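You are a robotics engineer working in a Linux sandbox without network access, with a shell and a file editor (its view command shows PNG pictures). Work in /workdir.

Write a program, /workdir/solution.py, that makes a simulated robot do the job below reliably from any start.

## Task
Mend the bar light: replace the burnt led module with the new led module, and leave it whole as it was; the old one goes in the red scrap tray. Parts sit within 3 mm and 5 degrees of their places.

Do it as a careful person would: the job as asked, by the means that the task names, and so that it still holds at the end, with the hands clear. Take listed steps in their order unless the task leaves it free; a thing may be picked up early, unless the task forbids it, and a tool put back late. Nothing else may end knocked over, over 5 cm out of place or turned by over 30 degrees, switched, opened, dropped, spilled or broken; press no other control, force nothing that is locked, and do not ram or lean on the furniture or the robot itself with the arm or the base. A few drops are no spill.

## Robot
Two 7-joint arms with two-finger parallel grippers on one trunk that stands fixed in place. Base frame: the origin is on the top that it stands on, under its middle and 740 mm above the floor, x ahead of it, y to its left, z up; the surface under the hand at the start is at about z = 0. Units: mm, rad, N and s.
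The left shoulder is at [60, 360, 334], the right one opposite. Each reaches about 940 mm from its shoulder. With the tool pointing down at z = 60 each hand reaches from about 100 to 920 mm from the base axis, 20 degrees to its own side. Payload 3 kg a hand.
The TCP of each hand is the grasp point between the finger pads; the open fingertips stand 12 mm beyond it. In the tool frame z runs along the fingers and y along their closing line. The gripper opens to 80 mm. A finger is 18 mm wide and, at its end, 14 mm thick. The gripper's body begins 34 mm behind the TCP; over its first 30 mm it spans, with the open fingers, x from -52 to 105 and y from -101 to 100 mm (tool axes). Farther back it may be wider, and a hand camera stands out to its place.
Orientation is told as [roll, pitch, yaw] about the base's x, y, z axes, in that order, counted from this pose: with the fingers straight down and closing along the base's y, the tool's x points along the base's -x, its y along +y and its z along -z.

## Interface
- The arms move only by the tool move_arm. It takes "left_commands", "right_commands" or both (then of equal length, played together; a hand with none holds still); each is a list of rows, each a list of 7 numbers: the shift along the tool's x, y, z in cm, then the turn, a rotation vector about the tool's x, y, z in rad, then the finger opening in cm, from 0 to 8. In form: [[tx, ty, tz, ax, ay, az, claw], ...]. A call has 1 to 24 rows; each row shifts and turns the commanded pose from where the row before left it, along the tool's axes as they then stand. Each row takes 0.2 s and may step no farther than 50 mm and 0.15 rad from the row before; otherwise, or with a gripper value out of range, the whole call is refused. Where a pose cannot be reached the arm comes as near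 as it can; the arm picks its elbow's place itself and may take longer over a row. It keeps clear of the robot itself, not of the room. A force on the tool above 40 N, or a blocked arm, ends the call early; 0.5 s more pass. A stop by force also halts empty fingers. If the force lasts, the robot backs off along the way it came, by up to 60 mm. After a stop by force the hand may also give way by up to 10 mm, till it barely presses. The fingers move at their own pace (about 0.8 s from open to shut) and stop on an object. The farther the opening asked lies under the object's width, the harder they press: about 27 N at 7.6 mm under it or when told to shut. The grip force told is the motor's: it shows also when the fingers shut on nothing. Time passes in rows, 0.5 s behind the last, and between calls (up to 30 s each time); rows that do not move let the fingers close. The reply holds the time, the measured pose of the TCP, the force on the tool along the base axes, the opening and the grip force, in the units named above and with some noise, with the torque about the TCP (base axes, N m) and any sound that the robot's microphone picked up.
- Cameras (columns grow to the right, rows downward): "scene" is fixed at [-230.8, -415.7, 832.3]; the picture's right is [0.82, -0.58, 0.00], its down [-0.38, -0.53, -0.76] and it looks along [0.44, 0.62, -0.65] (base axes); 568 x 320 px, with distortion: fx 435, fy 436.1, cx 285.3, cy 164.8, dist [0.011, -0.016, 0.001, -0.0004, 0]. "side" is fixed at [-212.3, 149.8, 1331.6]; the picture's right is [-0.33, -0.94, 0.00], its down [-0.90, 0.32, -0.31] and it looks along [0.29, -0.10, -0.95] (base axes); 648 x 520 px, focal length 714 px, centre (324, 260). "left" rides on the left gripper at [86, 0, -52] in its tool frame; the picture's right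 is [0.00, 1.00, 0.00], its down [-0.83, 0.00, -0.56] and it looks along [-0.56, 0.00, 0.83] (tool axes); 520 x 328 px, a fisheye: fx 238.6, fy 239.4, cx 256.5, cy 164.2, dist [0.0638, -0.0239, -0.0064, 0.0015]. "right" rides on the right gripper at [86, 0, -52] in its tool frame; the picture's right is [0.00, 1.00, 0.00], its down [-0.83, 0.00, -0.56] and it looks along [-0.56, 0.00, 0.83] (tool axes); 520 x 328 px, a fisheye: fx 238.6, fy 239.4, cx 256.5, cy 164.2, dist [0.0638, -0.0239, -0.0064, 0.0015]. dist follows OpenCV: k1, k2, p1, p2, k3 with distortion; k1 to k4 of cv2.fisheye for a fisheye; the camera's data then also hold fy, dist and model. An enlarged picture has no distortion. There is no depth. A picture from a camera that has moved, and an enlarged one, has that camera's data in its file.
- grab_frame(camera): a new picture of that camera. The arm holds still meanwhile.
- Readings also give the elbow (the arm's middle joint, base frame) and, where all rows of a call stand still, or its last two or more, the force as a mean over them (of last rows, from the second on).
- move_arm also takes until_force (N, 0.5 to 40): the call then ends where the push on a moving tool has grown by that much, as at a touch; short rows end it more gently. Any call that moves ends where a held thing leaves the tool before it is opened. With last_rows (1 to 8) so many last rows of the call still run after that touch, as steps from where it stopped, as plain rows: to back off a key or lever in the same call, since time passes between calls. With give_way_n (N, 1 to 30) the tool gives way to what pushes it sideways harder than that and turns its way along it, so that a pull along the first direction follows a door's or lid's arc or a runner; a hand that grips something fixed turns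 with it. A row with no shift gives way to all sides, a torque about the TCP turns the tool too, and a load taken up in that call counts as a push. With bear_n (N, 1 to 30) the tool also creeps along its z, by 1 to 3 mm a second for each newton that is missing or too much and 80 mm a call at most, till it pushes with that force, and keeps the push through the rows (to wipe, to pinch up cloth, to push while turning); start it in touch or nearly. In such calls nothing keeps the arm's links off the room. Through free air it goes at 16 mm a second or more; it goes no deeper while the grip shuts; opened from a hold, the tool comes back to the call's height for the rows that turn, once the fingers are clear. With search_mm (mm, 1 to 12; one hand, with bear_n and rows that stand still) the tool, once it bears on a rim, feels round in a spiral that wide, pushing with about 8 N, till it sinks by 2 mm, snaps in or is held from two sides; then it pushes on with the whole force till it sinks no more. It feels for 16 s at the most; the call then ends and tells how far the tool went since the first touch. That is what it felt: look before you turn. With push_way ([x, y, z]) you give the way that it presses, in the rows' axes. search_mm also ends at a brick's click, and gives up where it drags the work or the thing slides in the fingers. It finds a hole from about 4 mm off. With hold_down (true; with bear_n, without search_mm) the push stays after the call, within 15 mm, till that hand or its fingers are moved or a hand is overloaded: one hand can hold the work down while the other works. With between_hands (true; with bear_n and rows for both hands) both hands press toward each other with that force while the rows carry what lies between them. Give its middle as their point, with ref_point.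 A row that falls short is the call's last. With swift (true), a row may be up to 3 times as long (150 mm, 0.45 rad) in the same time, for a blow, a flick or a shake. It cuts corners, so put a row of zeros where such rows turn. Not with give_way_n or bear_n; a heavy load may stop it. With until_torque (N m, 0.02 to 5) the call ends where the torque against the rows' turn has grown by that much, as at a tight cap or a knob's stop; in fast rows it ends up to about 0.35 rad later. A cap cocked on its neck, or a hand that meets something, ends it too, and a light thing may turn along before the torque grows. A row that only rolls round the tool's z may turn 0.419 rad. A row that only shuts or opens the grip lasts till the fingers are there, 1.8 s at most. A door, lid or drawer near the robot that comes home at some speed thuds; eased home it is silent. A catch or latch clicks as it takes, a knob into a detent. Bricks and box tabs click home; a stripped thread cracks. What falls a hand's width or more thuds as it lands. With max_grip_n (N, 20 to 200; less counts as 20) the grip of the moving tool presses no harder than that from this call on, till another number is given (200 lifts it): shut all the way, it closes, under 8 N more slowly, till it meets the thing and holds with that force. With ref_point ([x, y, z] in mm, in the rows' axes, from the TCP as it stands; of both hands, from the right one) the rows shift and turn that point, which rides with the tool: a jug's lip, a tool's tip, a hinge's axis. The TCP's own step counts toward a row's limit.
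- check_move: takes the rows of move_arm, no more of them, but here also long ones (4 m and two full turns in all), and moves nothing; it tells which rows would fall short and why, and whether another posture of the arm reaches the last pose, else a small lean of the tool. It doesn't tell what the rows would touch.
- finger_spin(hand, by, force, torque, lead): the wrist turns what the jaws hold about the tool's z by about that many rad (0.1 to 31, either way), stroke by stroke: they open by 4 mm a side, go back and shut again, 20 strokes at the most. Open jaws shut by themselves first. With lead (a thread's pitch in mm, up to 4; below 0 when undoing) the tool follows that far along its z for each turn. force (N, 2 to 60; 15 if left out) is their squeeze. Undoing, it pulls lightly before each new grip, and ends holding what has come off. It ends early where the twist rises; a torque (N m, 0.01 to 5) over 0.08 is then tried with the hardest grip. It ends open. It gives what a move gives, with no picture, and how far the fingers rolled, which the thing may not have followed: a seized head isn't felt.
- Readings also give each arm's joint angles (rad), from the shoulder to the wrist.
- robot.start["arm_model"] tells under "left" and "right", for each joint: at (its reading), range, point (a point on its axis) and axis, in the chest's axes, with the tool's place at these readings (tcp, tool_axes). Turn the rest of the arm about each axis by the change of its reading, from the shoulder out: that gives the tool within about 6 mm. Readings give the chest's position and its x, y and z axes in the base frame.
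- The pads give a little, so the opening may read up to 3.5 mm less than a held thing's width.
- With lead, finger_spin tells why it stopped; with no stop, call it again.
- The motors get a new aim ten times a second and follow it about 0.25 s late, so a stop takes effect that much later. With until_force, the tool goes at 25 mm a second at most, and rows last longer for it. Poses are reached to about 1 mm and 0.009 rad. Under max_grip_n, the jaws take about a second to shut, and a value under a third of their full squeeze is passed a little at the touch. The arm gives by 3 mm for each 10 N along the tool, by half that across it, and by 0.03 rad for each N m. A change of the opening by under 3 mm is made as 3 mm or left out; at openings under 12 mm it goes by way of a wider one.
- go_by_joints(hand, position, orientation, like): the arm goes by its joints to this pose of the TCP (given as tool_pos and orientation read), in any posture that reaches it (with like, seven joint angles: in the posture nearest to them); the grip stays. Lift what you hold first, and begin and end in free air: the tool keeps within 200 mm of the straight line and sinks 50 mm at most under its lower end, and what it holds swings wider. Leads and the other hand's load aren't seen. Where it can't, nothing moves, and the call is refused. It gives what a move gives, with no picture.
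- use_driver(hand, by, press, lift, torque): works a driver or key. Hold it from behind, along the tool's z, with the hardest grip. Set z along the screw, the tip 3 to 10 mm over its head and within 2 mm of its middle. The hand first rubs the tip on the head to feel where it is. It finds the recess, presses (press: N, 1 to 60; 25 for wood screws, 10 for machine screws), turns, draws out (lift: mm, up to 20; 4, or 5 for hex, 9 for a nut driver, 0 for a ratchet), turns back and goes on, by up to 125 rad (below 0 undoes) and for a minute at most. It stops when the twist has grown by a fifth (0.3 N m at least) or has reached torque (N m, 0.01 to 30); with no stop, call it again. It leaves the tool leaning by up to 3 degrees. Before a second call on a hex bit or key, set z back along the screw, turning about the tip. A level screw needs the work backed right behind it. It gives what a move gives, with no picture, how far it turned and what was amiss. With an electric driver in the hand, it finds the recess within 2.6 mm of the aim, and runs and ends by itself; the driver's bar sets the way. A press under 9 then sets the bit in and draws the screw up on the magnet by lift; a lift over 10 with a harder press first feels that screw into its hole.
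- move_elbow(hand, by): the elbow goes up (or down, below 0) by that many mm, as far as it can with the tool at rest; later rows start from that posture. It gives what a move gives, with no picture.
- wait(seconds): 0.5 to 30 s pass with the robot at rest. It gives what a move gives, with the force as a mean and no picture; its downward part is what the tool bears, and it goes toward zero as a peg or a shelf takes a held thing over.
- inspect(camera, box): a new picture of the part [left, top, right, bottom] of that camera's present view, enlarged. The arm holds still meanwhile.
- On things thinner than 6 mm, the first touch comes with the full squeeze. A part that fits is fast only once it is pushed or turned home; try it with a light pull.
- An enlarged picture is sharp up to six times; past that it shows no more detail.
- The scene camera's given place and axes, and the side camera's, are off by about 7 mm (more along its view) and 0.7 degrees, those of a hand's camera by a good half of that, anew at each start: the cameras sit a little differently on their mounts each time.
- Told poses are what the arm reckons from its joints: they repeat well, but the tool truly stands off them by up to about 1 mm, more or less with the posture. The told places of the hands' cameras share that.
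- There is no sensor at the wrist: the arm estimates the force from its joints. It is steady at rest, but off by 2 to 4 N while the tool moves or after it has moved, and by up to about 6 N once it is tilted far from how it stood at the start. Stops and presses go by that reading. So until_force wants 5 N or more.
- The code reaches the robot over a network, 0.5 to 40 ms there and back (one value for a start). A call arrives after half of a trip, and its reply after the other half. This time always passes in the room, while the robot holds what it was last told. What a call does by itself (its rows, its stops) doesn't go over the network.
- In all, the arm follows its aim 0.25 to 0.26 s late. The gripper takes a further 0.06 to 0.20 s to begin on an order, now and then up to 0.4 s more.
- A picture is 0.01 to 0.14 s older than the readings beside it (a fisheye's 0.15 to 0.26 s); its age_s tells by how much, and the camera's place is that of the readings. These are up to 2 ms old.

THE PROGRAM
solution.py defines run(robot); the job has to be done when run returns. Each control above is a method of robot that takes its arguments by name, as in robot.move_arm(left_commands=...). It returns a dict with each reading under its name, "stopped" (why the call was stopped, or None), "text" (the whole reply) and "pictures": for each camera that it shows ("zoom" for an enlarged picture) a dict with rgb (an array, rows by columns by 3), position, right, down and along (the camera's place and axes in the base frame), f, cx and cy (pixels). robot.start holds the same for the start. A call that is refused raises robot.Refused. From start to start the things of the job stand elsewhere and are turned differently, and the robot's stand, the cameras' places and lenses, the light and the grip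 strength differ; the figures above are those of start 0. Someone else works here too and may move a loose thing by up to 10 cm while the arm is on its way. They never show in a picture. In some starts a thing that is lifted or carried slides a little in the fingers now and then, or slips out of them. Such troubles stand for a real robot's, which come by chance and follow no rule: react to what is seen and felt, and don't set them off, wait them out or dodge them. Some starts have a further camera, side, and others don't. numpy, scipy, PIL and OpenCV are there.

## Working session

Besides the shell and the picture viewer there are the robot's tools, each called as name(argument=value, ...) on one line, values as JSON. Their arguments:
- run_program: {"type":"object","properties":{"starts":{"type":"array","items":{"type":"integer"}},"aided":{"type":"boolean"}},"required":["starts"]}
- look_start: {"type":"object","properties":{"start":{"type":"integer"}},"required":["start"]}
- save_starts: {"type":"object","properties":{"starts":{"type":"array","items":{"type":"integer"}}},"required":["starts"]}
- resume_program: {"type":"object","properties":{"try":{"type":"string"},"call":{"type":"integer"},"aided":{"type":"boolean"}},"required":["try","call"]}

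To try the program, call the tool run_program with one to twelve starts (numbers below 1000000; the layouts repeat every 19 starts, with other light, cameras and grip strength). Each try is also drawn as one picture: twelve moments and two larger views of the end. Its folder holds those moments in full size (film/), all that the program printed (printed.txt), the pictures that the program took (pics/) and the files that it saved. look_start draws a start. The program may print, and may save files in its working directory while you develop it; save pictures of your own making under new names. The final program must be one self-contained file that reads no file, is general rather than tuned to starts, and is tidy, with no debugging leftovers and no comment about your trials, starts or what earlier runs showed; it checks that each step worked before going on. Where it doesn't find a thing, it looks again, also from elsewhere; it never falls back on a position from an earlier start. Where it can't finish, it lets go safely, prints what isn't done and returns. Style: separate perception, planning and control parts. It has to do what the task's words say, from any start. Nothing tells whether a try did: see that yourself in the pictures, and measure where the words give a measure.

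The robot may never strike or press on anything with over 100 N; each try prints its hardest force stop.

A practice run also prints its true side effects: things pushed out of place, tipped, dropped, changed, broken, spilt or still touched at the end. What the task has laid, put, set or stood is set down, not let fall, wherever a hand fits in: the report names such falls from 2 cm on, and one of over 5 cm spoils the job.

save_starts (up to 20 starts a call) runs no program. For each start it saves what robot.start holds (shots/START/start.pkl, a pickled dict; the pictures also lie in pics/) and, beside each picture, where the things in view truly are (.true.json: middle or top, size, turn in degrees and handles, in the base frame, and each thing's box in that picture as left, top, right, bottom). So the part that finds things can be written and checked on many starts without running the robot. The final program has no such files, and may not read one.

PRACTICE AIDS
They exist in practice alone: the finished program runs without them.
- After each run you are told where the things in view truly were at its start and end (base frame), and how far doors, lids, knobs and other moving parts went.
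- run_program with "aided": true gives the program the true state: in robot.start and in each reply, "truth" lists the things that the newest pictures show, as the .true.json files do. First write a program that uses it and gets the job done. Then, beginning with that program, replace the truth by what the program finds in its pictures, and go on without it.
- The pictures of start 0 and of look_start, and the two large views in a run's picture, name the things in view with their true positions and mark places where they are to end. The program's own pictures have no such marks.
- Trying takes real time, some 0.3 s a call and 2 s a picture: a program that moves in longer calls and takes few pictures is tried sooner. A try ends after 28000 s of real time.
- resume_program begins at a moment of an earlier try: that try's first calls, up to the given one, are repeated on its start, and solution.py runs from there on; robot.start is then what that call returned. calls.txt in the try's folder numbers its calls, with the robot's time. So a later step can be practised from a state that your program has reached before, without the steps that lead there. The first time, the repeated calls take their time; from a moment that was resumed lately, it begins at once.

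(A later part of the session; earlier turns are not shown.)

```bash
cd /workdir; wc -l src/*.py; cat build.sh; cat src/a_model.py
```

```text
  161 src/a_model.py
  553 src/b_vision.py
  572 src/c_plan.py
  156 src/d_control.py
   75 src/dev.py
  346 src/e_task.py
   90 src/stub_vision.py
   15 src/x_hand.py
   25 src/x_map.py
   32 src/x_park.py
 2025 total
#!/bin/bash
# build.sh stub|dev|final [extra file]
cd /workdir/src
case $1 in
 stub) cat a_model.py stub_vision.py c_plan.py d_control.py e_task.py dev.py $2 > ../solution.py;;
 dev) cat a_model.py b_vision.py c_plan.py d_control.py e_task.py dev.py $2 > ../solution.py;;
 final) cat a_model.py b_vision.py c_plan.py d_control.py e_task.py > ../solution.py;;
esac
python3 -c "import ast;ast.parse(open('/workdir/solution.py').read())" && wc -l ../solution.py
"""Mend the bar light: swap its burnt LED module for the new one.

The end clips and the cover (glare frame with the diffuser in it) are set
aside, the burnt module goes into the scrap tray, the new one onto the free
pins, and the light is closed again.  Units: mm, rad, N.
"""
import heapq
import math
import re
from dataclasses import dataclass

import cv2
import numpy as np
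from scipy.optimize import least_squares
from scipy.spatial.transform import Rotation


class Trouble(Exception):
    """A step did not work; the caller may try it again."""


class Unreachable(Trouble):
    """The arm has no clear way to where it should go."""


class Slipped(Trouble):
    """The held part has left the fingers."""


# ======================================================================
# Geometry and the parts' dimensions
# ======================================================================

FINGERS_DOWN = np.diag([-1.0, 1.0, -1.0, 1.0])


def wrap(angle, period=2 * math.pi):
    return (angle + period / 2) % period - period / 2


def frame_at(x=0.0, y=0.0, z=0.0, yaw=0.0, pitch=0.0, roll=0.0):
    pose = np.eye(4)
    pose[:3, :3] = Rotation.from_euler("xyz", [roll, pitch, yaw]).as_matrix()
    pose[:3, 3] = x, y, z
    return pose


def inverse(pose):
    return np.linalg.inv(pose)


def apply(pose, points):
    return np.asarray(points, float) @ pose[:3, :3].T + pose[:3, 3]


def yaw_of(pose):
    return math.atan2(-pose[0, 1], pose[1, 1])


def tool_frame(stance):
    """A stance is the tool's (x, y, z, yaw, pitch)."""
    return frame_at(*stance) @ FINGERS_DOWN


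def stance_of(tool):
    upright = tool @ FINGERS_DOWN
    yaw = yaw_of(upright)
    pitch = math.atan2(-upright[2, 0], upright[2, 2])
    return np.array([*tool[:3, 3], yaw, pitch])


def raised(stance, by):
    return stance + np.array([0.0, 0.0, by, 0.0, 0.0])


@dataclass(frozen=True)
class Shape:
    """A box whose frame lies in the middle of its underside, x along its length."""
    name: str
    length: float
    width: float
    height: float
    grip_height: float = 0.0


HOUSING = Shape("housing", 238, 44, 52, 45.0)
CLIP = Shape("end clip", 32, 44, 15, 14.0)
COVER = Shape("cover", 186, 44, 28, 15.0)
FRAME = Shape("glare frame", 186, 44, 18, 15.0)
DIFFUSER = Shape("diffuser", 186, 38, 16, 19.5)
MODULE = Shape("led module", 56, 26, 10, 14.0)
TRAY = Shape("scrap tray", 140, 100, 30)
LEAFLET = Shape("leaflet", 420, 193, 265)

BED_TOP = 16.0          # the housing's floor, which carries modules and frame
BLOCK_TOP = 44.0        # its two end blocks, which carry the clips
BLOCK_INNER = 95.0
BLOCK_LENGTH = 24.0
PEG_X = 107.0
CLIP_X = 103.0
SLOT_PITCH = 60.0
DIFFUSER_RISE = 12.0    # the diffuser's underside over the frame's
REST_TOP = 12.0         # the block on which the new module waits
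TRAY_FLOOR = 4.0
TRAY_TAPER = 4.0
LEAFLET_LEAN = 0.505    # the sheet's run per unit of height


@dataclass(eq=False)
class Thing:
    """What is known of one thing on the bench."""
    shape: Shape
    pose: np.ndarray = None
    seat: np.ndarray = None     # its place in the housing's frame
    seated: bool = False
    latched: bool = False       # a clip that has snapped onto its peg
    carried: bool = False
    label: str = ""


def clip_seat(end):
    """A clip's own x points outward, since its hole is off its middle."""
    return frame_at(end * CLIP_X, 0, BLOCK_TOP, 0 if end > 0 else math.pi)


def module_seat(slot):
    return frame_at(slot * SLOT_PITCH, 0, BED_TOP)


class Bench:
    """The things of the job."""

    def __init__(self):
        self.housing = Thing(HOUSING, label="bar light")
        self.clips = [Thing(CLIP, seat=clip_seat(end), seated=True, latched=True, label="end clip")
                      for end in (1, -1)]
        self.cover = Thing(COVER, seat=frame_at(z=BED_TOP), seated=True, label="cover")
        self.burnt = Thing(MODULE, seated=True, label="burnt module")
        self.spare = Thing(MODULE, label="new module")
        self.rest = Thing(Shape("module rest", 52, 20, REST_TOP))
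        self.tray = Thing(TRAY, label="scrap tray")
        self.leaflet = Thing(LEAFLET, label="leaflet")

    @property
    def parts(self):
        return [*self.clips, self.cover, self.burnt, self.spare]

    def move(self, thing, pose):
        """Seated parts go with the housing, and the rest is under the new module if that lies so high."""
        thing.pose = pose
        for part in self.parts if thing is self.housing else ():
            if part.seated and part.seat is not None:
                part.pose = pose @ part.seat
        if thing is self.spare and pose[2, 3] == REST_TOP:
            self.rest.pose = pose @ frame_at(z=-REST_TOP)

    def over_tray(self, pose):
        if self.tray.pose is None:
            return False
        x, y, _ = apply(inverse(self.tray.pose), pose[:3, 3])
        return abs(x) < TRAY.length / 2 - 10 and abs(y) < TRAY.width / 2 - 10
```

```bash
cd /workdir; cat src/e_task.py
```

```text
# ======================================================================
# The job
# ======================================================================

SAFE_HEIGHT = 400.0
GUARD_FORCE = 10.0
SNAP_FORCE = 30.0
SEAT_TOLERANCE = 3.0    # a part that misses its pins or peg stays 6 mm high or more
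MAX_SETBACKS = 6


def drift(pose, other):
    """How far two poses are apart, counting a turn as the way of a point 60 mm out."""
    return np.hypot(*(pose[:2, 3] - other[:2, 3])) + 60 * abs(wrap(yaw_of(pose) - yaw_of(other)))


class Job:

    def __init__(self, robot):
        self.arms = [Arm(robot, "right"), Arm(robot, "left")]
        self.bench = Bench()
        self.mat = Mat()
        self.eyes = Eyes(robot, self.bench, self.mat)
        self.planner = Planner(self.bench, self.mat, self.arms)
        self.working = None
        self.home = None
        self.moves = 0
        self.comfort = 4.0

    # ---- getting about

    def park(self, arm):
        self.go(arm, np.array([300, arm.side * 760, SAFE_HEIGHT, arm.side * 0.8, 0]))

    def engage(self, arm):
        """Only one arm is over the mat at a time."""
        if self.working not in (None, arm):
            self.park(self.working)
        self.working = arm

    def go(self, arm, goal, then=(), settle=0):
        path = self.planner.route(arm, goal, then)
        if path is None:
            raise Unreachable(f"the {arm.name} arm finds no way to {np.round(goal[:3])}")
        arm.follow(path, settle=settle)

    def look_from(self, arm, stance):
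        self.go(arm, stance, settle=2)
        return self.eyes.look(arm)

    def views_from(self, arm, stances):
        """Pictures from those of the stances that the arm gets to."""
        for stance in stances:
            try:
                yield self.look_from(arm, stance)
            except Unreachable:
                continue

    # ---- finding things

    def survey(self):
        bench = self.bench
        for arm in self.arms:
            arm.follow([raised(arm.stance, SAFE_HEIGHT - arm.stance[2])])
        self.park(self.arms[1])
        for arm in self.arms:
            self.engage(arm)
            views = list(self.views_from(arm, self.planner.survey_stances(arm)[:2]))
            for thing in (bench.leaflet, bench.housing, bench.tray, bench.spare):
                self.eyes.locate(thing, views)
            for thing in (bench.leaflet, bench.housing):
                if thing.pose is None:
                    self.hunt(thing)
            self.calibrate(arm)
        for thing in (bench.tray, bench.spare):
            if thing.pose is None:
                self.hunt(thing)

    def calibrate(self, arm):
        housing = self.bench.housing
        for _ in range(4):
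            self.engage(arm)
            views = list(self.views_from(arm, self.planner.calibration_stances(arm)))
            if self.eyes.calibrate(arm, views):
                return
            self.hunt(housing)
        raise Trouble(f"the {arm.name} camera could not be calibrated")

    def hunt(self, thing):
        """Looks for a thing: first round its last place, then over the whole mat, with either arm."""
        first = self.working
        arms = [first] if first.held else sorted(self.arms, key=lambda arm: arm is not first)
        for arm in arms:
            self.engage(arm)
            stances = self.planner.survey_stances(arm)
            if thing.pose is not None:
                stances = self.planner.lookouts(arm, thing.pose[:3, 3], 170, 2) + stances
            for view in self.views_from(arm, stances):
                if self.eyes.locate(thing, [view]):
                    return
        raise Trouble(f"the {thing.label} was not found")

    def sight(self, arm, thing):
        """Brings a thing's pose up to date; tells whether it was where it was believed to be."""
        believed = thing.pose
        if not self.eyes.locate(thing, [self.eyes.look(arm)]):
            self.hunt(thing)
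            return False
        return drift(believed, thing.pose) < 8

    # ---- taking a part

    def grip(self, arm, part, grasp):
        """Closes the fingers on the part, by a last look from just above it."""
        anchor = self.bench.housing if part.seated else part
        target = self.planner.stance_for(arm, part.pose, grasp.in_hand)
        self.engage(arm)
        if abs(arm.claw - grasp.opening) > 1:
            arm.follow([raised(arm.stance, max(0.0, EMPTY_TRAVEL - 20 - arm.stance[2]))])
            arm.set_claw(grasp.opening)
        self.go(arm, raised(target, grasp.hover), then=[target], settle=2)
        if not self.sight(arm, anchor):
            raise Trouble(f"the {anchor.label} lies elsewhere")
        target = self.planner.stance_for(arm, part.pose, grasp.in_hand)
        arm.follow([raised(target, grasp.hover - 4)], settle=1)
        if arm.lower(target[2], GUARD_FORCE) and arm.stance[2] > target[2] + 1.5:
            raise Trouble(f"the fingers met something above the {part.label}")
        arm.close()
        if abs(arm.opening - grasp.span + 1) > 3:
            arm.set_claw(grasp.opening)
            raise Trouble(f"the fingers did not close on the {part.label}")
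        return target

    def pick(self, arm, part, grasp):
        target = self.grip(arm, part, grasp)
        arm.held, arm.in_hand = part, grasp.in_hand
        if part.seated and part.shape is CLIP:
            self.unsnap(arm, grasp)
        part.seated = False
        arm.follow([raised(target, 14)], step=3.5, free=False)
        arm.follow([raised(target, self.planner.hover_for(arm, target))], step=10, settle=2)
        self.check_hold(arm, self.eyes.look(arm))

    def make_room(self):
        """Slides the light a little if it stands too near the robot for the hands to get at all of it."""
        housing = self.bench.housing
        shift = self.planner.better_shift(self.comfort, self.home)
        if shift is None:
            return
        print("shift", shift[:2])
        for arm, handle, grasp in self.planner.drags(shift):
            try:
                target = self.grip(arm, handle, grasp)
            except Unreachable:
                continue
            try:
                arm.follow([target + shift], step=3.0, free=False)
            finally:
                arm.set_claw(grasp.opening)
                self.bench.move_housing(frame_at(*(arm.stance - target)[:2]) @ housing.pose)
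            arm.follow([raised(arm.stance, grasp.hover + 5)], step=8, settle=2)
            self.sight(arm, housing)
            return

    def unsnap(self, arm, grasp):
        """A straight pull would lift the whole light; a slight twist frees the clip."""
        start = arm.stance
        arm.heard()
        for twist in (0.02, 0.035, 0.05):
            arm.follow([start + [0, 0, 0.5, twist, 0], start + [0, 0, 1.0, -twist, 0], raised(start, 1.5)],
                       settle=1, free=False)
            if "pop" in arm.heard():
                return
        print("no pop")

    def check_hold(self, arm, view):
        if not self.eyes.measure_hold(arm, view):
            raise Trouble(f"the {arm.held.label} is not seen in the fingers")

    # ---- setting a part down

    def approach(self, arm, pose_of, anchor):
        """Brings the held part over its goal, by a last look at both; gives the stance that sets it down."""
        planner = self.planner
        for _ in range(4):
            target = planner.stance_for(arm, pose_of(), arm.in_hand)
            believed = None if anchor is None else anchor.pose
            view = next(self.views_from(arm, planner.peeks(arm, target)), None)
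            if view is None:
                raise Unreachable(f"the {arm.name} arm does not reach the place of the {arm.held.label}")
            self.check_hold(arm, view)
            if anchor is not None and not self.eyes.locate(anchor, [view]):
                self.hunt(anchor)
            elif anchor is None or drift(believed, anchor.pose) < 8:
                target = planner.stance_for(arm, pose_of(), arm.in_hand)
                self.go(arm, raised(target, planner.hover_for(arm, target)), then=[target], settle=1)
                return target
        raise Trouble(f"the place of the {arm.held.label} keeps changing")

    def set_down(self, arm, target, tolerance):
        arm.lower(target[2] - 0.5, GUARD_FORCE)
        if arm.stance[2] > target[2] + tolerance:
            arm.follow([raised(arm.stance, 20)], step=5)
            raise Trouble(f"the {arm.held.label} came to rest too high")

    def let_go(self, arm, pose, grasp):
        part = arm.held
        arm.release(grasp.opening)
        part.pose = pose
        arm.follow([raised(arm.stance, grasp.hover)], step=7, settle=2)

    def snap(self, arm, target):
        arm.heard()
        for depth in (5.0, 7.0, 9.0, 11.0):
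            stopped = arm.lower(target[2] - depth, SNAP_FORCE, step=1.0)
            if "snap" in arm.heard():
                break
            if stopped:
                print("no snap")
                break
        arm.follow([raised(target, -1.0)], step=2, free=False)

    def place(self, arm, goal, grasp):
        bench, part = self.bench, arm.held
        anchor = {SEAT: bench.housing, SCRAP: bench.tray}.get(goal.kind)
        places = self.planner.places(arm, part, goal, grasp, arm.in_hand, arm.stance)
        for _, pose in places:
            offset = pose if anchor is None else inverse(anchor.pose) @ pose
            def pose_of():
                return offset if anchor is None else anchor.pose @ offset
            try:
                target = self.approach(arm, pose_of, anchor)
                break
            except Unreachable:
                continue
        else:
            raise Unreachable(f"the {arm.name} arm has nowhere to put the {part.label}")
        self.set_down(arm, target, SEAT_TOLERANCE if goal.kind == SEAT else 6.0)
        if goal.kind == SEAT and part.shape is CLIP:
            self.snap(arm, target)
        self.let_go(arm, pose_of(), grasp)
        self.confirm(arm, part, goal)

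    def confirm(self, arm, part, goal):
        bench = self.bench
        view = self.eyes.look(arm)
        if goal.kind == SEAT:
            part.seated = True
            if self.eyes.locate(bench.housing, [view]) and self.eyes.in_seat(part, [view]):
                return
            raise Trouble(f"the {part.label} is not seen in its seat")
        if not self.eyes.locate(part, [view]):
            self.hunt(part)

    # ---- the order of the work

    def in_tray(self, part):
        x, y, _ = apply(inverse(self.bench.tray.pose), part.pose[:3, 3])
        return not part.seated and abs(x) < TRAY.length / 2 - 10 and abs(y) < TRAY.width / 2 - 10

    def next_move(self):
        """The part to be moved next and its goal, or None when all is done."""
        bench = self.bench
        if not bench.spare.seated:
            for part in (*bench.clips, bench.cover):
                if part.seated:
                    return part, Goal(ASIDE)
            if bench.burnt.seat is None:
                self.find_burnt()
        if not self.in_tray(bench.burnt):
            return bench.burnt, Goal(SCRAP)
        for part in (bench.spare, bench.cover, *bench.clips):
            if not part.seated:
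                return part, Goal(SEAT)
        return None

    def find_burnt(self):
        bench, arm = self.bench, self.working
        for view in self.views_from(arm, self.planner.lookouts(arm, bench.housing.pose[:3, 3], 130, 3)):
            if self.eyes.locate(bench.housing, [view]):
                slot = self.eyes.burnt_slot(view)
                if slot is not None:
                    bench.burnt.seat = bench.spare.seat = module_seat(slot)
                    bench.move_housing(bench.housing.pose)
                    return
        self.hunt(bench.housing)
        raise Trouble("the burnt module was not made out")

    def transfer(self, part, goal):
        for arm, grasp, stage in self.planner.transfers(part, goal, self.working):
            try:
                self.pick(arm, part, grasp)
            except Unreachable:
                continue
            self.deliver(arm, stage, grasp)
            return
        raise Unreachable(f"neither arm can move the {part.label}")

    def deliver(self, arm, goal, grasp):
        for attempt in range(4):
            try:
                return self.place(arm, goal, grasp)
            except Trouble as trouble:
                if arm.held is None or isinstance(trouble, Slipped):
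                    raise
                print("again:", trouble)
                if isinstance(trouble, Unreachable):
                    break
        self.place(arm, Goal(ASIDE), grasp)

    def recover(self, trouble):
        arm = self.working
        if isinstance(trouble, Slipped):
            part = arm.held
            part.pose = arm.tool @ arm.in_hand
            arm.release(60.0)
            self.hunt(part)
        elif arm.stance[2] < 90:
            arm.follow([raised(arm.stance, HOVER)], step=10)

    def mend(self):
        self.survey()
        self.home = self.bench.housing.pose
        for _ in range(MAX_SETBACKS):
            try:
                while (move := self.next_move()) is not None:
                    self.moves += 1
                    if self.moves > 16: raise SystemError("too many moves")
                    self.make_room()
                    self.transfer(*move)
                self.park(self.working)
                return
            except Trouble as trouble:
                print("setback:", trouble)
                self.recover(trouble)
        raise Trouble("too many setbacks")


def run(robot):
    job = Job(robot)
    try:
        job.mend()
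    except Trouble as trouble:
        print("Not finished:", trouble)
```

```bash
cd /workdir; cat src/b_vision.py
```

```text
# ======================================================================
# Perception
# ======================================================================
# Each thing is sketched as a few prisms of one colour.  It is found by
# matching their footprints in a plan view, then measured by fitting their
# outlines to the edges in the pictures.

CELL = 3.0
MAP_X, MAP_Y = np.arange(-60, 570, CELL), np.arange(-600, 601, CELL)
EDGE_SPACING = 3.0
LENS_ANGLES = np.linspace(0, 1.3, 131)
LENS_RADIUS = 1.12          # the fisheye's picture is black beyond it
MAT_HUE = np.array([-0.30, -0.19])      # log red and log blue over green, against white
ROUNDING = 0.25             # by how much softened edges draw an outline in
PAD_THICKNESS = 9.5
PAD_TIP = 9.4
LED_RADIUS = 3.35
LED_PLACES = [(x, y) for x in (-11.0, 0.0, 11.0) for y in (-6.0, 6.0)]

# How far each of x, y, z, yaw, pitch and roll may be off what is believed.
ON_LEVEL = np.array([10, 10, 0, 0.1, 0, 0])
ANY_HEIGHT = np.array([10, 10, 8, 0.1, 0, 0])
IN_FINGERS = np.array([3, 0.5, 3, 0.005, 0.03, 0.005])
MOUNT_PLAY = np.array([3.5, 3.5, 7, 0.007, 0.007, 0.007])


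def ramp(values, low, high):
    return np.clip((values - low) / (high - low), 0, 1)


@dataclass
class Patch:
    """A prism of one colour: the corners of its top, counter-clockwise, and how far it reaches down."""
    colour: str
    corners: np.ndarray
    depth: float = 0.0
    weight: float = 1.0
    runs_on: bool = False       # beyond its last side, so that no edge is to be seen there

    def moved(self, pose, weight=1.0):
        return Patch(self.colour, apply(pose, self.corners), self.depth, weight)

    def outline(self, eye):
        """Points on the edge that the eye sees against the background, and the edge's direction at each."""
        points, directions = [], []
        sides = np.roll(self.corners, -1, axis=0) - self.corners
        for start, side in zip(self.corners, sides[:-1] if self.runs_on else sides):
            length = np.linalg.norm(side)
            count = max(1, round(length / EDGE_SPACING))
            facing = (eye - start)[:2] @ (side[1], -side[0]) > 0
            points.append(start - (0, 0, self.depth * facing) + np.outer((np.arange(count) + 0.5) / count, side))
            directions.append(np.tile(side / length, (count, 1)))
        return np.vstack(points), np.vstack(directions)


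def box_patch(colour, length, width, top, depth=0.0, x=0.0):
    corners = np.array([(-1, -1), (1, -1), (1, 1), (-1, 1)]) * (length / 2 - ROUNDING, width / 2 - ROUNDING) + (x, 0)
    return Patch(colour, np.c_[corners, [top - ROUNDING] * 4], max(0.0, depth - 2 * ROUNDING))


def led_patches():
    angles = np.arange(8) * math.pi / 4
    ring = np.c_[np.cos(angles), np.sin(angles)] * LED_RADIUS / math.cos(math.pi / 8)
    return [Patch("yellow", np.c_[ring + place, [MODULE.height] * 8]) for place in LED_PLACES]


def pad_patches(opening):
    """The corner of each finger's black pad that faces the camera, in the tool's frame."""
    outer = opening / 2 + PAD_THICKNESS
    corner = np.array([(9, outer, -5), (9, outer, PAD_TIP), (9, outer - 9, PAD_TIP)])
    return [Patch("black", (corner * (1, side, 1))[::side], weight=3.0, runs_on=True) for side in (1, -1)]


def solid(pose, length, width, height, swell=-1.0):
    """A box that blocks the view: (the pose that takes the base frame to its own, lowest corner, highest corner)."""
    half = np.array([length / 2, width / 2, 0.0])
    return inverse(pose), -half - swell, half + (0, 0, height) + swell


def hand_solids(tool, opening):
    into, gap = inverse(tool), opening / 2
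    solids = [(into, np.array([-60, -110, -80]), np.array([28, 110, -31]))]
    for side in (1, -1):
        for low, high in (((-11, gap - 1, -8), (11, gap + 16, 12)), ((-11, gap + 6, -40), (11, gap + 32, -4))):
            corners = np.array([low, high]) * (1, side, 1)
            solids.append((into, corners.min(axis=0), corners.max(axis=0)))
    return solids


def hidden_by(solids, eye, points):
    """Tells for each point whether one of the solids is in the eye's way."""
    hidden = np.zeros(len(points), bool)
    for into, low, high in solids:
        origin = apply(into, eye)
        with np.errstate(divide="ignore", invalid="ignore"):
            rate = 1 / (apply(into, points) - origin)
            a, b = (low - origin) * rate, (high - origin) * rate
        hidden |= np.maximum(np.minimum(a, b).max(axis=1), 0) < np.minimum(np.maximum(a, b).min(axis=1), 1)
    return hidden


class Camera:
    """A hand camera: how it sits off its told place, and its colour cast."""

    def __init__(self):
        self.mount = np.eye(4)
        self.cast = np.zeros(2)
        self.slack = 4.0        # by how many pixels a right outline may miss its edge


class View:
    """One picture of a hand camera, split into the colours of the job."""

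    def __init__(self, picture, camera, tool, opening):
        self.camera, self.tool, self.opening = camera, tool, opening
        self.told = np.eye(4)
        self.told[:3] = np.column_stack([picture[key] for key in ("right", "down", "along", "position")])
        self.focal = np.array([picture["f"], picture.get("fy", picture["f"])])
        self.centre = np.array([picture["cx"], picture["cy"]])
        self.spread = LENS_ANGLES * np.polyval([*picture["dist"][::-1], 1.0], LENS_ANGLES ** 2)
        self.rgb = cv2.GaussianBlur(np.asarray(picture["rgb"], np.float32), (0, 0), 0.7)
        self.colours = self._split()
        self.hand = hand_solids(tool, opening)
        self.load = []

    def _split(self):
        logs = np.log(self.rgb + 6)
        hue = logs[..., ::2] - logs[..., 1:2]
        on_mat = (abs(hue - self.camera.cast - MAT_HUE) < 0.16).all(axis=-1)
        if on_mat.mean() > 0.05:
            self.camera.cast = np.median(hue[on_mat], axis=0) - MAT_HUE
        red, blue = np.moveaxis((hue - self.camera.cast).astype(np.float32), -1, 0)
        light = self.rgb[..., 1] / np.median(self.rgb[..., 1])
        strength, tint = np.hypot(red, blue), np.degrees(np.arctan2(-blue, red))

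        def tinted(first, last, least):
            return ramp(-abs(2 * tint - first - last), first - last - 8, first - last + 8) * ramp(strength, least, least + 0.2)

        off_mat = 1 - ramp(-red, 0.09, 0.19) * ramp(-blue, -0.02, 0.06) * ramp(light, 0.2, 0.3)
        return {"solid": off_mat, "grey": off_mat * ramp(-strength, -0.5, -0.38),
                "black": ramp(-light, -0.62, -0.47),
                "white": ramp(-strength, -0.22, -0.12) * ramp(light, 0.45, 0.65),
                "red": tinted(-20, 17, 0.22), "orange": tinted(17, 64, 0.22), "yellow": tinted(62, 110, 0.12)}

    @property
    def pose(self):
        return self.told @ self.camera.mount

    def project(self, points):
        local = apply(inverse(self.pose), points)
        radius = np.maximum(np.hypot(local[:, 0], local[:, 1]), 1e-9)
        spread = np.interp(np.arctan2(radius, local[:, 2]), LENS_ANGLES, self.spread)
        return self.centre + self.focal * local[:, :2] * (spread / radius)[:, None]

    def rays(self, pixels):
        """The lines of sight through these pixels, in the camera's frame."""
        flat = (pixels - self.centre) / self.focal
        spread = np.maximum(np.hypot(*flat.T), 1e-9)
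        angle = np.interp(spread, self.spread, LENS_ANGLES)
        return np.c_[flat * (np.sin(angle) / spread)[:, None], np.cos(angle)]

    def shows(self, points, solids):
        """Where the points are in the picture, and which of them are in plain view."""
        pixels = self.project(points)
        shown = ((np.hypot(*((pixels - self.centre) / self.focal).T) < LENS_RADIUS)
                 & (pixels > 3).all(axis=1) & (pixels < np.array(self.rgb.shape[1::-1]) - 4).all(axis=1))
        shown[shown] = ~hidden_by(solids, self.pose[:3, 3], points[shown])
        return pixels, shown

    @staticmethod
    def sample(image, pixels):
        return cv2.remap(image, pixels.astype(np.float32), None, cv2.INTER_LINEAR, borderMode=cv2.BORDER_REPLICATE)

    def plan(self, colour, z, solids):
        """A map of the plane at that height: 1 where it shows the colour, -1 where not, nan where it is unseen."""
        grid = np.stack(np.broadcast_arrays(MAP_X[:, None], MAP_Y, z), axis=-1)
        pixels, shown = self.shows(grid.reshape(-1, 3), self.hand + self.load + solids)
        share = self.sample(self.colours[colour], pixels.reshape(*grid.shape[:2], 2))
        return np.where(shown.reshape(share.shape), 2 * share - 1, np.nan)

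    def edges_near(self, colour, pixels, normals, reach):
        """How far along each normal the colour ends (nan: not within reach), and whether it shows inside."""
        limit = math.ceil(reach.max()) + 2
        steps = np.arange(-limit, limit + 0.1, 0.5)
        line = pixels[:, None] + normals[:, None] * steps[:, None]
        rgb, share = self.sample(self.rgb, line), self.sample(self.colours[colour], line)
        slope = np.linalg.norm(rgb[:, 5:-3] - rgb[:, 3:-5], axis=-1)
        steps = steps[4:-4]
        ending = np.maximum(0, share[:, :-8] - share[:, 8:] - 0.4)
        score = slope * ending * (1 - 0.5 * (steps / reach[:, None]) ** 2) * (abs(steps) <= reach[:, None])
        peak = slope * (abs(steps - steps[score.argmax(axis=1), None]) <= 1.5)
        peak = np.maximum(0, peak - 0.6 * peak.max(axis=1, keepdims=True))
        offsets = (peak * steps).sum(axis=1) / np.maximum(peak.sum(axis=1), 1e-9)
        inside = share[:, 2 * limit - int(2 * self.camera.slack) - 2:2 * limit - 1].max(axis=1) > 0.4
        return np.where(score.max(axis=1) > 0.5, offsets, np.nan), inside


@dataclass
class Matches:
    """Outline points of one colour in one view, and the edges that were found for them."""
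    view: View
    colour: str
    points: np.ndarray
    directions: np.ndarray
    weights: np.ndarray
    rays: np.ndarray        # to the edges; nan where none was found
    inside: np.ndarray      # whether the colour shows within the outline

    def misses(self, pose, mount):
        """By how many pixels each edge lies off the line through its point."""
        local = inverse(self.view.told @ mount) @ pose
        normals = np.cross(apply(local, self.points), self.directions @ local[:3, :3].T)
        return self.view.focal[0] * (normals * self.rays).sum(axis=1) / np.linalg.norm(normals, axis=1)


def match_outline(view, patches, pose, solids, reach):
    """Looks for the patches' outlines up to reach mm off where the pose puts them."""
    eye = view.pose[:3, 3]
    for colour in sorted({patch.colour for patch in patches}):
        own = [patch for patch in patches if patch.colour == colour]
        outlines = [patch.outline(apply(inverse(pose), eye)) for patch in own]
        points, directions = (np.vstack(column) for column in zip(*outlines))
        weights = np.concatenate([[patch.weight] * len(outline[0]) for patch, outline in zip(own, outlines)])
        pixels, shown = view.shows(apply(pose, points), solids)
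        if shown.any():
            points, pixels = points[shown], pixels[shown]
            along = view.project(apply(pose, points + 0.5 * directions[shown])) - pixels
            normals = along[:, ::-1] * (-1, 1) / np.maximum(np.hypot(*along.T), 1e-9)[:, None]
            span = np.clip(reach * view.focal[0] / np.linalg.norm(apply(pose, points) - eye, axis=1),
                           view.camera.slack + 1, 30)
            offsets, inside = view.edges_near(colour, pixels, normals, span)
            yield Matches(view, colour, points, directions[shown], weights[shown],
                          view.rays(pixels + normals * offsets[:, None]), inside)


@dataclass
class Fit:
    pose: np.ndarray
    doubt: np.ndarray       # what is left of the play in x, y, z, yaw, pitch and roll
    hits: int               # outline points that lie on an edge
    support: float          # their share among the points in view
    wrong: float            # the share of points that lack their colour, for the worst colour

    @property
    def sound(self):
        return self.hits >= 12 and self.support > 0.4 and self.wrong < 0.25

    @property
    def sure(self):
        return self.sound and self.support > 0.55 and self.doubt[:2].max() < 1.5


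def fit_outline(views, patches, guess, play, solids_at, reaches=(6, 3, 1.5), camera=None):
    """Moves the sketch from the guess onto the edges in the views; given a camera, finds its mount too."""
    play = np.concatenate([play, MOUNT_PLAY * (camera is not None)])
    free = play > 0

    def unpack(values):
        step = np.zeros(12)
        step[free] = values * play[free]
        return guess @ frame_at(*step[:6]), frame_at(*step[6:])

    def misses(values):
        pose, mount = unpack(values)
        return ([m.misses(pose, mount if camera else m.view.camera.mount) for m in matches]
                + [m.misses(m.view.tool, mount) for m in pads])

    def errors(values):
        return np.concatenate([values] + [np.nan_to_num(miss) * m.weights for m, miss in zip(matches + pads, misses(values))])

    values = np.zeros(free.sum())
    for reach in (*reaches, reaches[-1]):
        pose = unpack(values)[0]
        matches = [m for view in views for m in match_outline(view, patches, pose, solids_at(view, pose), reach)]
        pads = [m for view in views if camera and reach <= 3
                for m in match_outline(view, pad_patches(view.opening), view.tool, [], reach)]
        solution = least_squares(errors, values, loss="cauchy", f_scale=max(1.0, reach / 1.5), xtol=1e-3, ftol=1e-4)
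        values = solution.x
        if camera:
            camera.mount = unpack(values)[1]
    doubt = np.zeros(12)
    doubt[free] = play[free] * np.sqrt(np.diag(np.linalg.inv(solution.jac.T @ solution.jac + 1e-3 * np.eye(len(values)))))
    hits = sum(int((abs(miss) < m.view.camera.slack).sum()) for m, miss in zip(matches, misses(values)))
    return Fit(unpack(values)[0], doubt[:6], hits, hits / max(1, sum(len(m.points) for m in matches)),
               max(((~m.inside).sum() / (len(m.inside) + 12) for m in matches), default=1.0))


def footprint_kernel(outlines, yaw):
    """Weighs the inside of the outlines against a band round them."""
    half = int(max(np.hypot(*outline.T).max() for outline in outlines) / CELL) + 5
    inside = np.zeros((2 * half + 1, 2 * half + 1), np.uint8)
    for outline in outlines:
        corners = outline @ frame_at(yaw=yaw)[:2, :2].T / CELL
        corners -= 0.5 * np.sign(corners - corners.mean(axis=0))
        cv2.fillConvexPoly(inside, np.round((corners[:, ::-1] + half) * 16).astype(np.int32), 1, shift=4)
    band = cv2.dilate(inside, np.ones((7, 7), np.uint8)) - inside
    return (inside / inside.sum() - band / band.sum()).astype(np.float32)


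def search_plan(views, patches, z, solids):
    """The poses at that height at which the patches' footprints match best."""
    layers = {}
    for patch in patches:
        layers.setdefault((patch.colour, patch.corners[:, 2].min(), patch.depth), []).append(patch.corners[:, :2])
    plans = {}
    for colour, top, depth in layers:
        seen = [view.plan(colour, level, solids) for view in views for level in {z + top, z + top - depth}]
        plans[colour, top, depth] = np.nan_to_num(np.fmin.reduce(seen)).astype(np.float32)
    radius = max(np.hypot(*patch.corners[:, :2].T).max() for patch in patches)
    best, best_yaw = np.full((len(MAP_X), len(MAP_Y)), -np.inf), 0.0
    for yaw in np.linspace(0, 2 * math.pi, 2 * max(18, int(radius / 2.5)), endpoint=False):
        if yaw < math.pi or not patches_repeat(patches):
            score = sum(cv2.filter2D(plans[key], -1, footprint_kernel(outlines, yaw),
                                     borderType=cv2.BORDER_CONSTANT) for key, outlines in layers.items())
            best, best_yaw = np.maximum(best, score), np.where(score > best, yaw, best_yaw)
    for _ in range(3):
        i, j = np.unravel_index(best.argmax(), best.shape)
        if best[i, j] > 0.3 * len(layers):
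            yield frame_at(MAP_X[i], MAP_Y[j], z, best_yaw[i, j])
        best[max(0, i - 6):i + 7, max(0, j - 6):j + 7] = -np.inf


def patches_repeat(patches):
    """Whether the sketch looks the same after half a turn."""
    return np.abs(np.vstack([patch.corners for patch in patches]).mean(axis=0)[:2]).max() < 0.1


class Mat:
    """Where the bare mat has been seen."""

    def __init__(self, bench):
        self.bench = bench
        self.bare = np.zeros((len(MAP_X), len(MAP_Y)), bool)

    def add(self, view):
        self.bare |= view.plan("solid", 0.0, []) < -0.5

    @staticmethod
    def _distance(blocked, xy):
        distances = CELL * cv2.distanceTransform(np.pad(~blocked, 1).astype(np.uint8), cv2.DIST_L2, 5)
        cells = np.round((xy - (MAP_X[0], MAP_Y[0])) / CELL).astype(int) + 1
        return distances[np.clip(cells[..., 0], 0, len(MAP_X) + 1), np.clip(cells[..., 1], 0, len(MAP_Y) + 1)]

    def _room(self, blocked, slabs):
        """The distance from the slabs, each taken as a row of discs, to the blocked cells."""
        across = slabs[..., 4] > slabs[..., 3]
        heading, radius = slabs[..., 2] + across * math.pi / 2, slabs[..., 3:5].min(axis=-1)
        run = (slabs[..., 3:5].max(axis=-1) - 0.6 * radius)[..., None] * np.stack([np.cos(heading), np.sin(heading)], axis=-1)
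        return self._distance(blocked, np.array([slabs[..., :2] + run * share for share in np.linspace(-1, 1, 7)])).min(axis=0) - radius

    def room_at(self, xy):
        return self._distance(~self.bare, xy)

    def room_under(self, slabs):
        return self._room(~self.bare, slabs)

    def room_from_strangers(self, slabs):
        """The distance to larger things on the mat that are no part of the job, and so of unknown height."""
        blocked = ~self.bare & (MAP_X[:, None] > 150)
        grid = np.stack(np.broadcast_arrays(MAP_X[:, None], MAP_Y, 0.0), axis=-1)
        for thing in (self.bench.housing, self.bench.tray, self.bench.leaflet, self.bench.rest, *self.bench.parts):
            if thing.pose is not None:
                x, y, _ = np.moveaxis(apply(inverse(thing.pose), grid), -1, 0)
                blocked &= (abs(x) > thing.shape.length / 2 + 25) | (abs(y) > thing.shape.width / 2 + 25)
        return self._room(cv2.morphologyEx(blocked.astype(np.uint8), cv2.MORPH_OPEN, np.ones((9, 9), np.uint8)) > 0, slabs)


class Eyes:
    """Keeps the bench up to date from the hand cameras' pictures."""

    def __init__(self, robot, bench, mat):
        self.robot, self.bench, self.mat = robot, bench, mat
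        self.cameras = {"left": Camera(), "right": Camera()}

    def look(self, arm):
        picture = self.robot.grab_frame(camera=arm.name)["pictures"][arm.name]
        view = View(picture, self.cameras[arm.name], arm.tool, arm.opening)
        if arm.held is not None:
            view.load = self.solids_of(arm.held, arm.tool @ arm.in_hand, 3.0)
        self.mat.add(view)
        return view

    # ---- what things look like

    def kept_slots(self):
        """The seats of the modules that stay in the light, once it is known which those are."""
        seat = self.bench.burnt.seat
        return [] if seat is None else [module_seat(slot) for slot in (-1, 0, 1) if slot * SLOT_PITCH != seat[0, 3]]

    def sketch(self, thing):
        shape = thing.shape
        if shape is HOUSING:
            return self.light_sketch()
        if shape is COVER:
            return [box_patch("white", DIFFUSER.length, DIFFUSER.width, COVER.height, COVER.height - FRAME.height)]
        if shape is LEAFLET:
            return [box_patch("solid", shape.length, shape.width, 0.0)]
        if shape is TRAY:
            return [box_patch("red", shape.length, shape.width, shape.height),
                    box_patch("solid", shape.length - 2 * TRAY_TAPER, shape.width - 2 * TRAY_TAPER, 0.0)]
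        if thing is self.bench.spare:
            body = box_patch("white", shape.length, shape.width, shape.height, shape.height)
            return led_patches() + [body] * (not thing.seated)
        return [box_patch("orange" if shape is CLIP else "grey", shape.length, shape.width, shape.height, shape.height)]

    def light_sketch(self):
        """The housing's shiny sides mirror the mat, so only its upper faces count."""
        bench, patches = self.bench, []
        for clip in bench.clips:
            if clip.seated:
                patches += [patch.moved(clip.seat) for patch in self.sketch(clip)]
            else:
                patches.append(box_patch("solid", BLOCK_LENGTH, HOUSING.width, BLOCK_TOP, x=math.copysign(PEG_X, clip.seat[0, 3])))
        if bench.cover.seated:
            return patches + [patch.moved(bench.cover.seat, weight=0.4) for patch in self.sketch(bench.cover)]
        seats = self.kept_slots() + ([bench.spare.seat] if bench.spare.seated else [])
        return (patches + [box_patch("solid", 2 * BLOCK_INNER, HOUSING.width, BED_TOP)]
                + [patch.moved(seat) for seat in seats for patch in led_patches()])

    def solids_of(self, thing, pose, swell=-1.0):
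        shape = thing.shape
        if shape is LEAFLET:
            tilt = math.atan2(1, LEAFLET_LEAN)
            sheet = LEAFLET.height / math.sin(tilt)
            face = pose @ frame_at(y=-shape.width / 2, roll=tilt) @ frame_at(y=sheet / 2, z=-8)
            return [solid(face, shape.length + 10, sheet, 6, swell)]
        if shape is HOUSING:
            modules = self.kept_slots() or [module_seat(slot) for slot in (-1, 0, 1)]
            boxes = ([(0, 0, shape.length, shape.width, BED_TOP)]
                     + [(end * PEG_X, 0, BLOCK_LENGTH, shape.width, BLOCK_TOP) for end in (1, -1)]
                     + [(seat[0, 3], 0, MODULE.length, MODULE.width, BED_TOP + MODULE.height) for seat in modules])
        elif shape is COVER:
            boxes = [(0, 0, FRAME.length, FRAME.width, FRAME.height), (0, 0, DIFFUSER.length, DIFFUSER.width, COVER.height)]
        elif shape is TRAY:
            length, width = shape.length - 2 * TRAY_TAPER, shape.width - 2 * TRAY_TAPER
            boxes = [(0, 0, length, width, TRAY_FLOOR)] + [
                wall for side in (1, -1) for wall in ((side * (length / 2 - 2), 0, 4, width, shape.height),
                                                      (0, side * (width / 2 - 2), length, 4, shape.height))]
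        else:
            boxes = [(0, 0, shape.length, shape.width, shape.height)]
        return [solid(pose @ frame_at(x, y), *size, swell) for x, y, *size in boxes]

    def solids(self, thing, pose):
        """All that may block the view if the thing were at that pose (None: leaving it out)."""
        bench, solids = self.bench, []
        for other in (bench.leaflet, bench.housing, bench.tray, *bench.parts):
            if other is thing:
                place = pose
            elif thing is bench.housing and other.seated:
                place = None if pose is None or other.seat is None else pose @ other.seat
            else:
                place = None if other.carried else other.pose
            if place is not None:
                solids += self.solids_of(other, place)
        return solids

    # ---- measuring

    def fit(self, thing, views, guess, play, **options):
        def solids_at(view, pose):
            return self.solids(thing, pose) + view.hand + ([] if thing.carried else view.load)
        return fit_outline(views, self.sketch(thing), guess, play, solids_at, **options)

    def levels(self, thing):
        """The heights at which the thing may lie."""
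        if thing not in self.bench.parts:
            return [0.0]
        return [REST_TOP] * (thing is self.bench.spare) + [0.0] + ([] if thing.seat is None else [thing.seat[2, 3]])

    def settle(self, thing, views, guess, **options):
        """Fits the thing; a loose part that is seen from close by is put on the level that it lies on."""
        if thing in self.bench.parts:
            fit = self.fit(thing, views, guess, ANY_HEIGHT, **options)
            if fit.sound and fit.doubt[2] < 0.8:
                guess = fit.pose.copy()
                levels = [TRAY_FLOOR] if self.bench.over_tray(guess) else self.levels(thing)
                level = min(levels, key=lambda z: abs(z - guess[2, 3]))
                if abs(level - guess[2, 3]) < 4:
                    guess[2, 3] = level
        return self.fit(thing, views, guess, ON_LEVEL, **options)

    def turned(self, thing, pose):
        """Of two poses that look alike, that nearer to the thing's last one; the leaflet faces the robot."""
        usual = thing.pose if thing.pose is not None else frame_at(yaw=-math.pi / 2)
        alike = patches_repeat(self.sketch(thing))
        return pose @ frame_at(yaw=math.pi) if alike and pose[:2, 0] @ usual[:2, 0] < 0 else pose

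    def find(self, thing, views):
        """The best fit anywhere in the views."""
        patches, solids, fits = self.sketch(thing), self.solids(thing, None), []
        for z in self.levels(thing):
            for guess in search_plan(views, patches, z, solids):
                fit = self.settle(thing, views, self.turned(thing, guess), reaches=(12, 6, 3, 1.5))
                if fit.sure:
                    fits.append(fit)
            if any(fit.support > 0.7 for fit in fits):
                break
        return max(fits, key=lambda fit: fit.hits * fit.support, default=None)

    def locate(self, thing, views):
        """Measures the thing where it is believed to be, else searches the views; tells whether it was found."""
        fit = None if thing.pose is None else self.settle(thing, views, thing.pose)
        if fit is None or not fit.sound:
            fit = self.find(thing, views)
        if fit is not None:
            self.bench.move(thing, fit.pose)
        return fit is not None

    def locate_among(self, thing, views):
        """Finds the thing in any one of the views, then measures it in the one that shows it best."""
        if not any(self.locate(thing, [view]) for view in views):
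            return False
        fits = [self.settle(thing, [view], thing.pose, reaches=(12, 6, 3, 1.5)) for view in views]
        for fit in sorted((fit for fit in fits if fit.sure), key=lambda fit: fit.doubt[:2].max())[:1]:
            self.bench.move(thing, fit.pose)
        return True

    def calibrate(self, arm, views):
        """Finds how the camera sits on the hand, from views of the light from several sides."""
        housing, camera = self.bench.housing, self.cameras[arm.name]
        camera.slack = 1.5
        fit = self.fit(housing, views, housing.pose, ON_LEVEL, reaches=(16, 10, 6, 3, 1.5), camera=camera)
        if len(views) < 3 or not fit.sure or fit.support < 0.8:
            self.cameras[arm.name] = Camera()
            return False
        self.bench.move(housing, fit.pose)
        return True

    def measure_hold(self, arm, view):
        """Measures how the part sits in the fingers."""
        by_ends = abs(arm.in_hand[1, 0]) > 0.7
        fit = self.fit(arm.held, [view], view.tool @ arm.in_hand, IN_FINGERS[[1, 0, 2, 3, 5, 4]] if by_ends else IN_FINGERS)
        if fit.sound:
            arm.in_hand = inverse(view.tool) @ fit.pose
        return fit.sound

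    def in_seat(self, part, views):
        fit = self.fit(part, views, part.pose, ANY_HEIGHT)
        return fit.sound and np.abs(apply(inverse(part.pose), fit.pose[:3, 3])).max() < 3.0

    def burnt_slot(self, view):
        """The slot of the one module whose LEDs are not all yellow, if all three are in view."""
        housing, lit = self.bench.housing, {}
        for slot in (-1, 0, 1):
            points = apply(housing.pose @ module_seat(slot), [patch.corners.mean(axis=0) for patch in led_patches()])
            pixels, shown = view.shows(points, self.solids(housing, housing.pose) + view.hand)
            if shown.sum() < 5:
                return None
            lit[slot] = (view.sample(view.colours["yellow"], pixels[None, shown]) > 0.5).mean()
        scorched = [slot for slot, share in lit.items() if share < 0.8]
        return scorched[0] if len(scorched) == 1 else None
```

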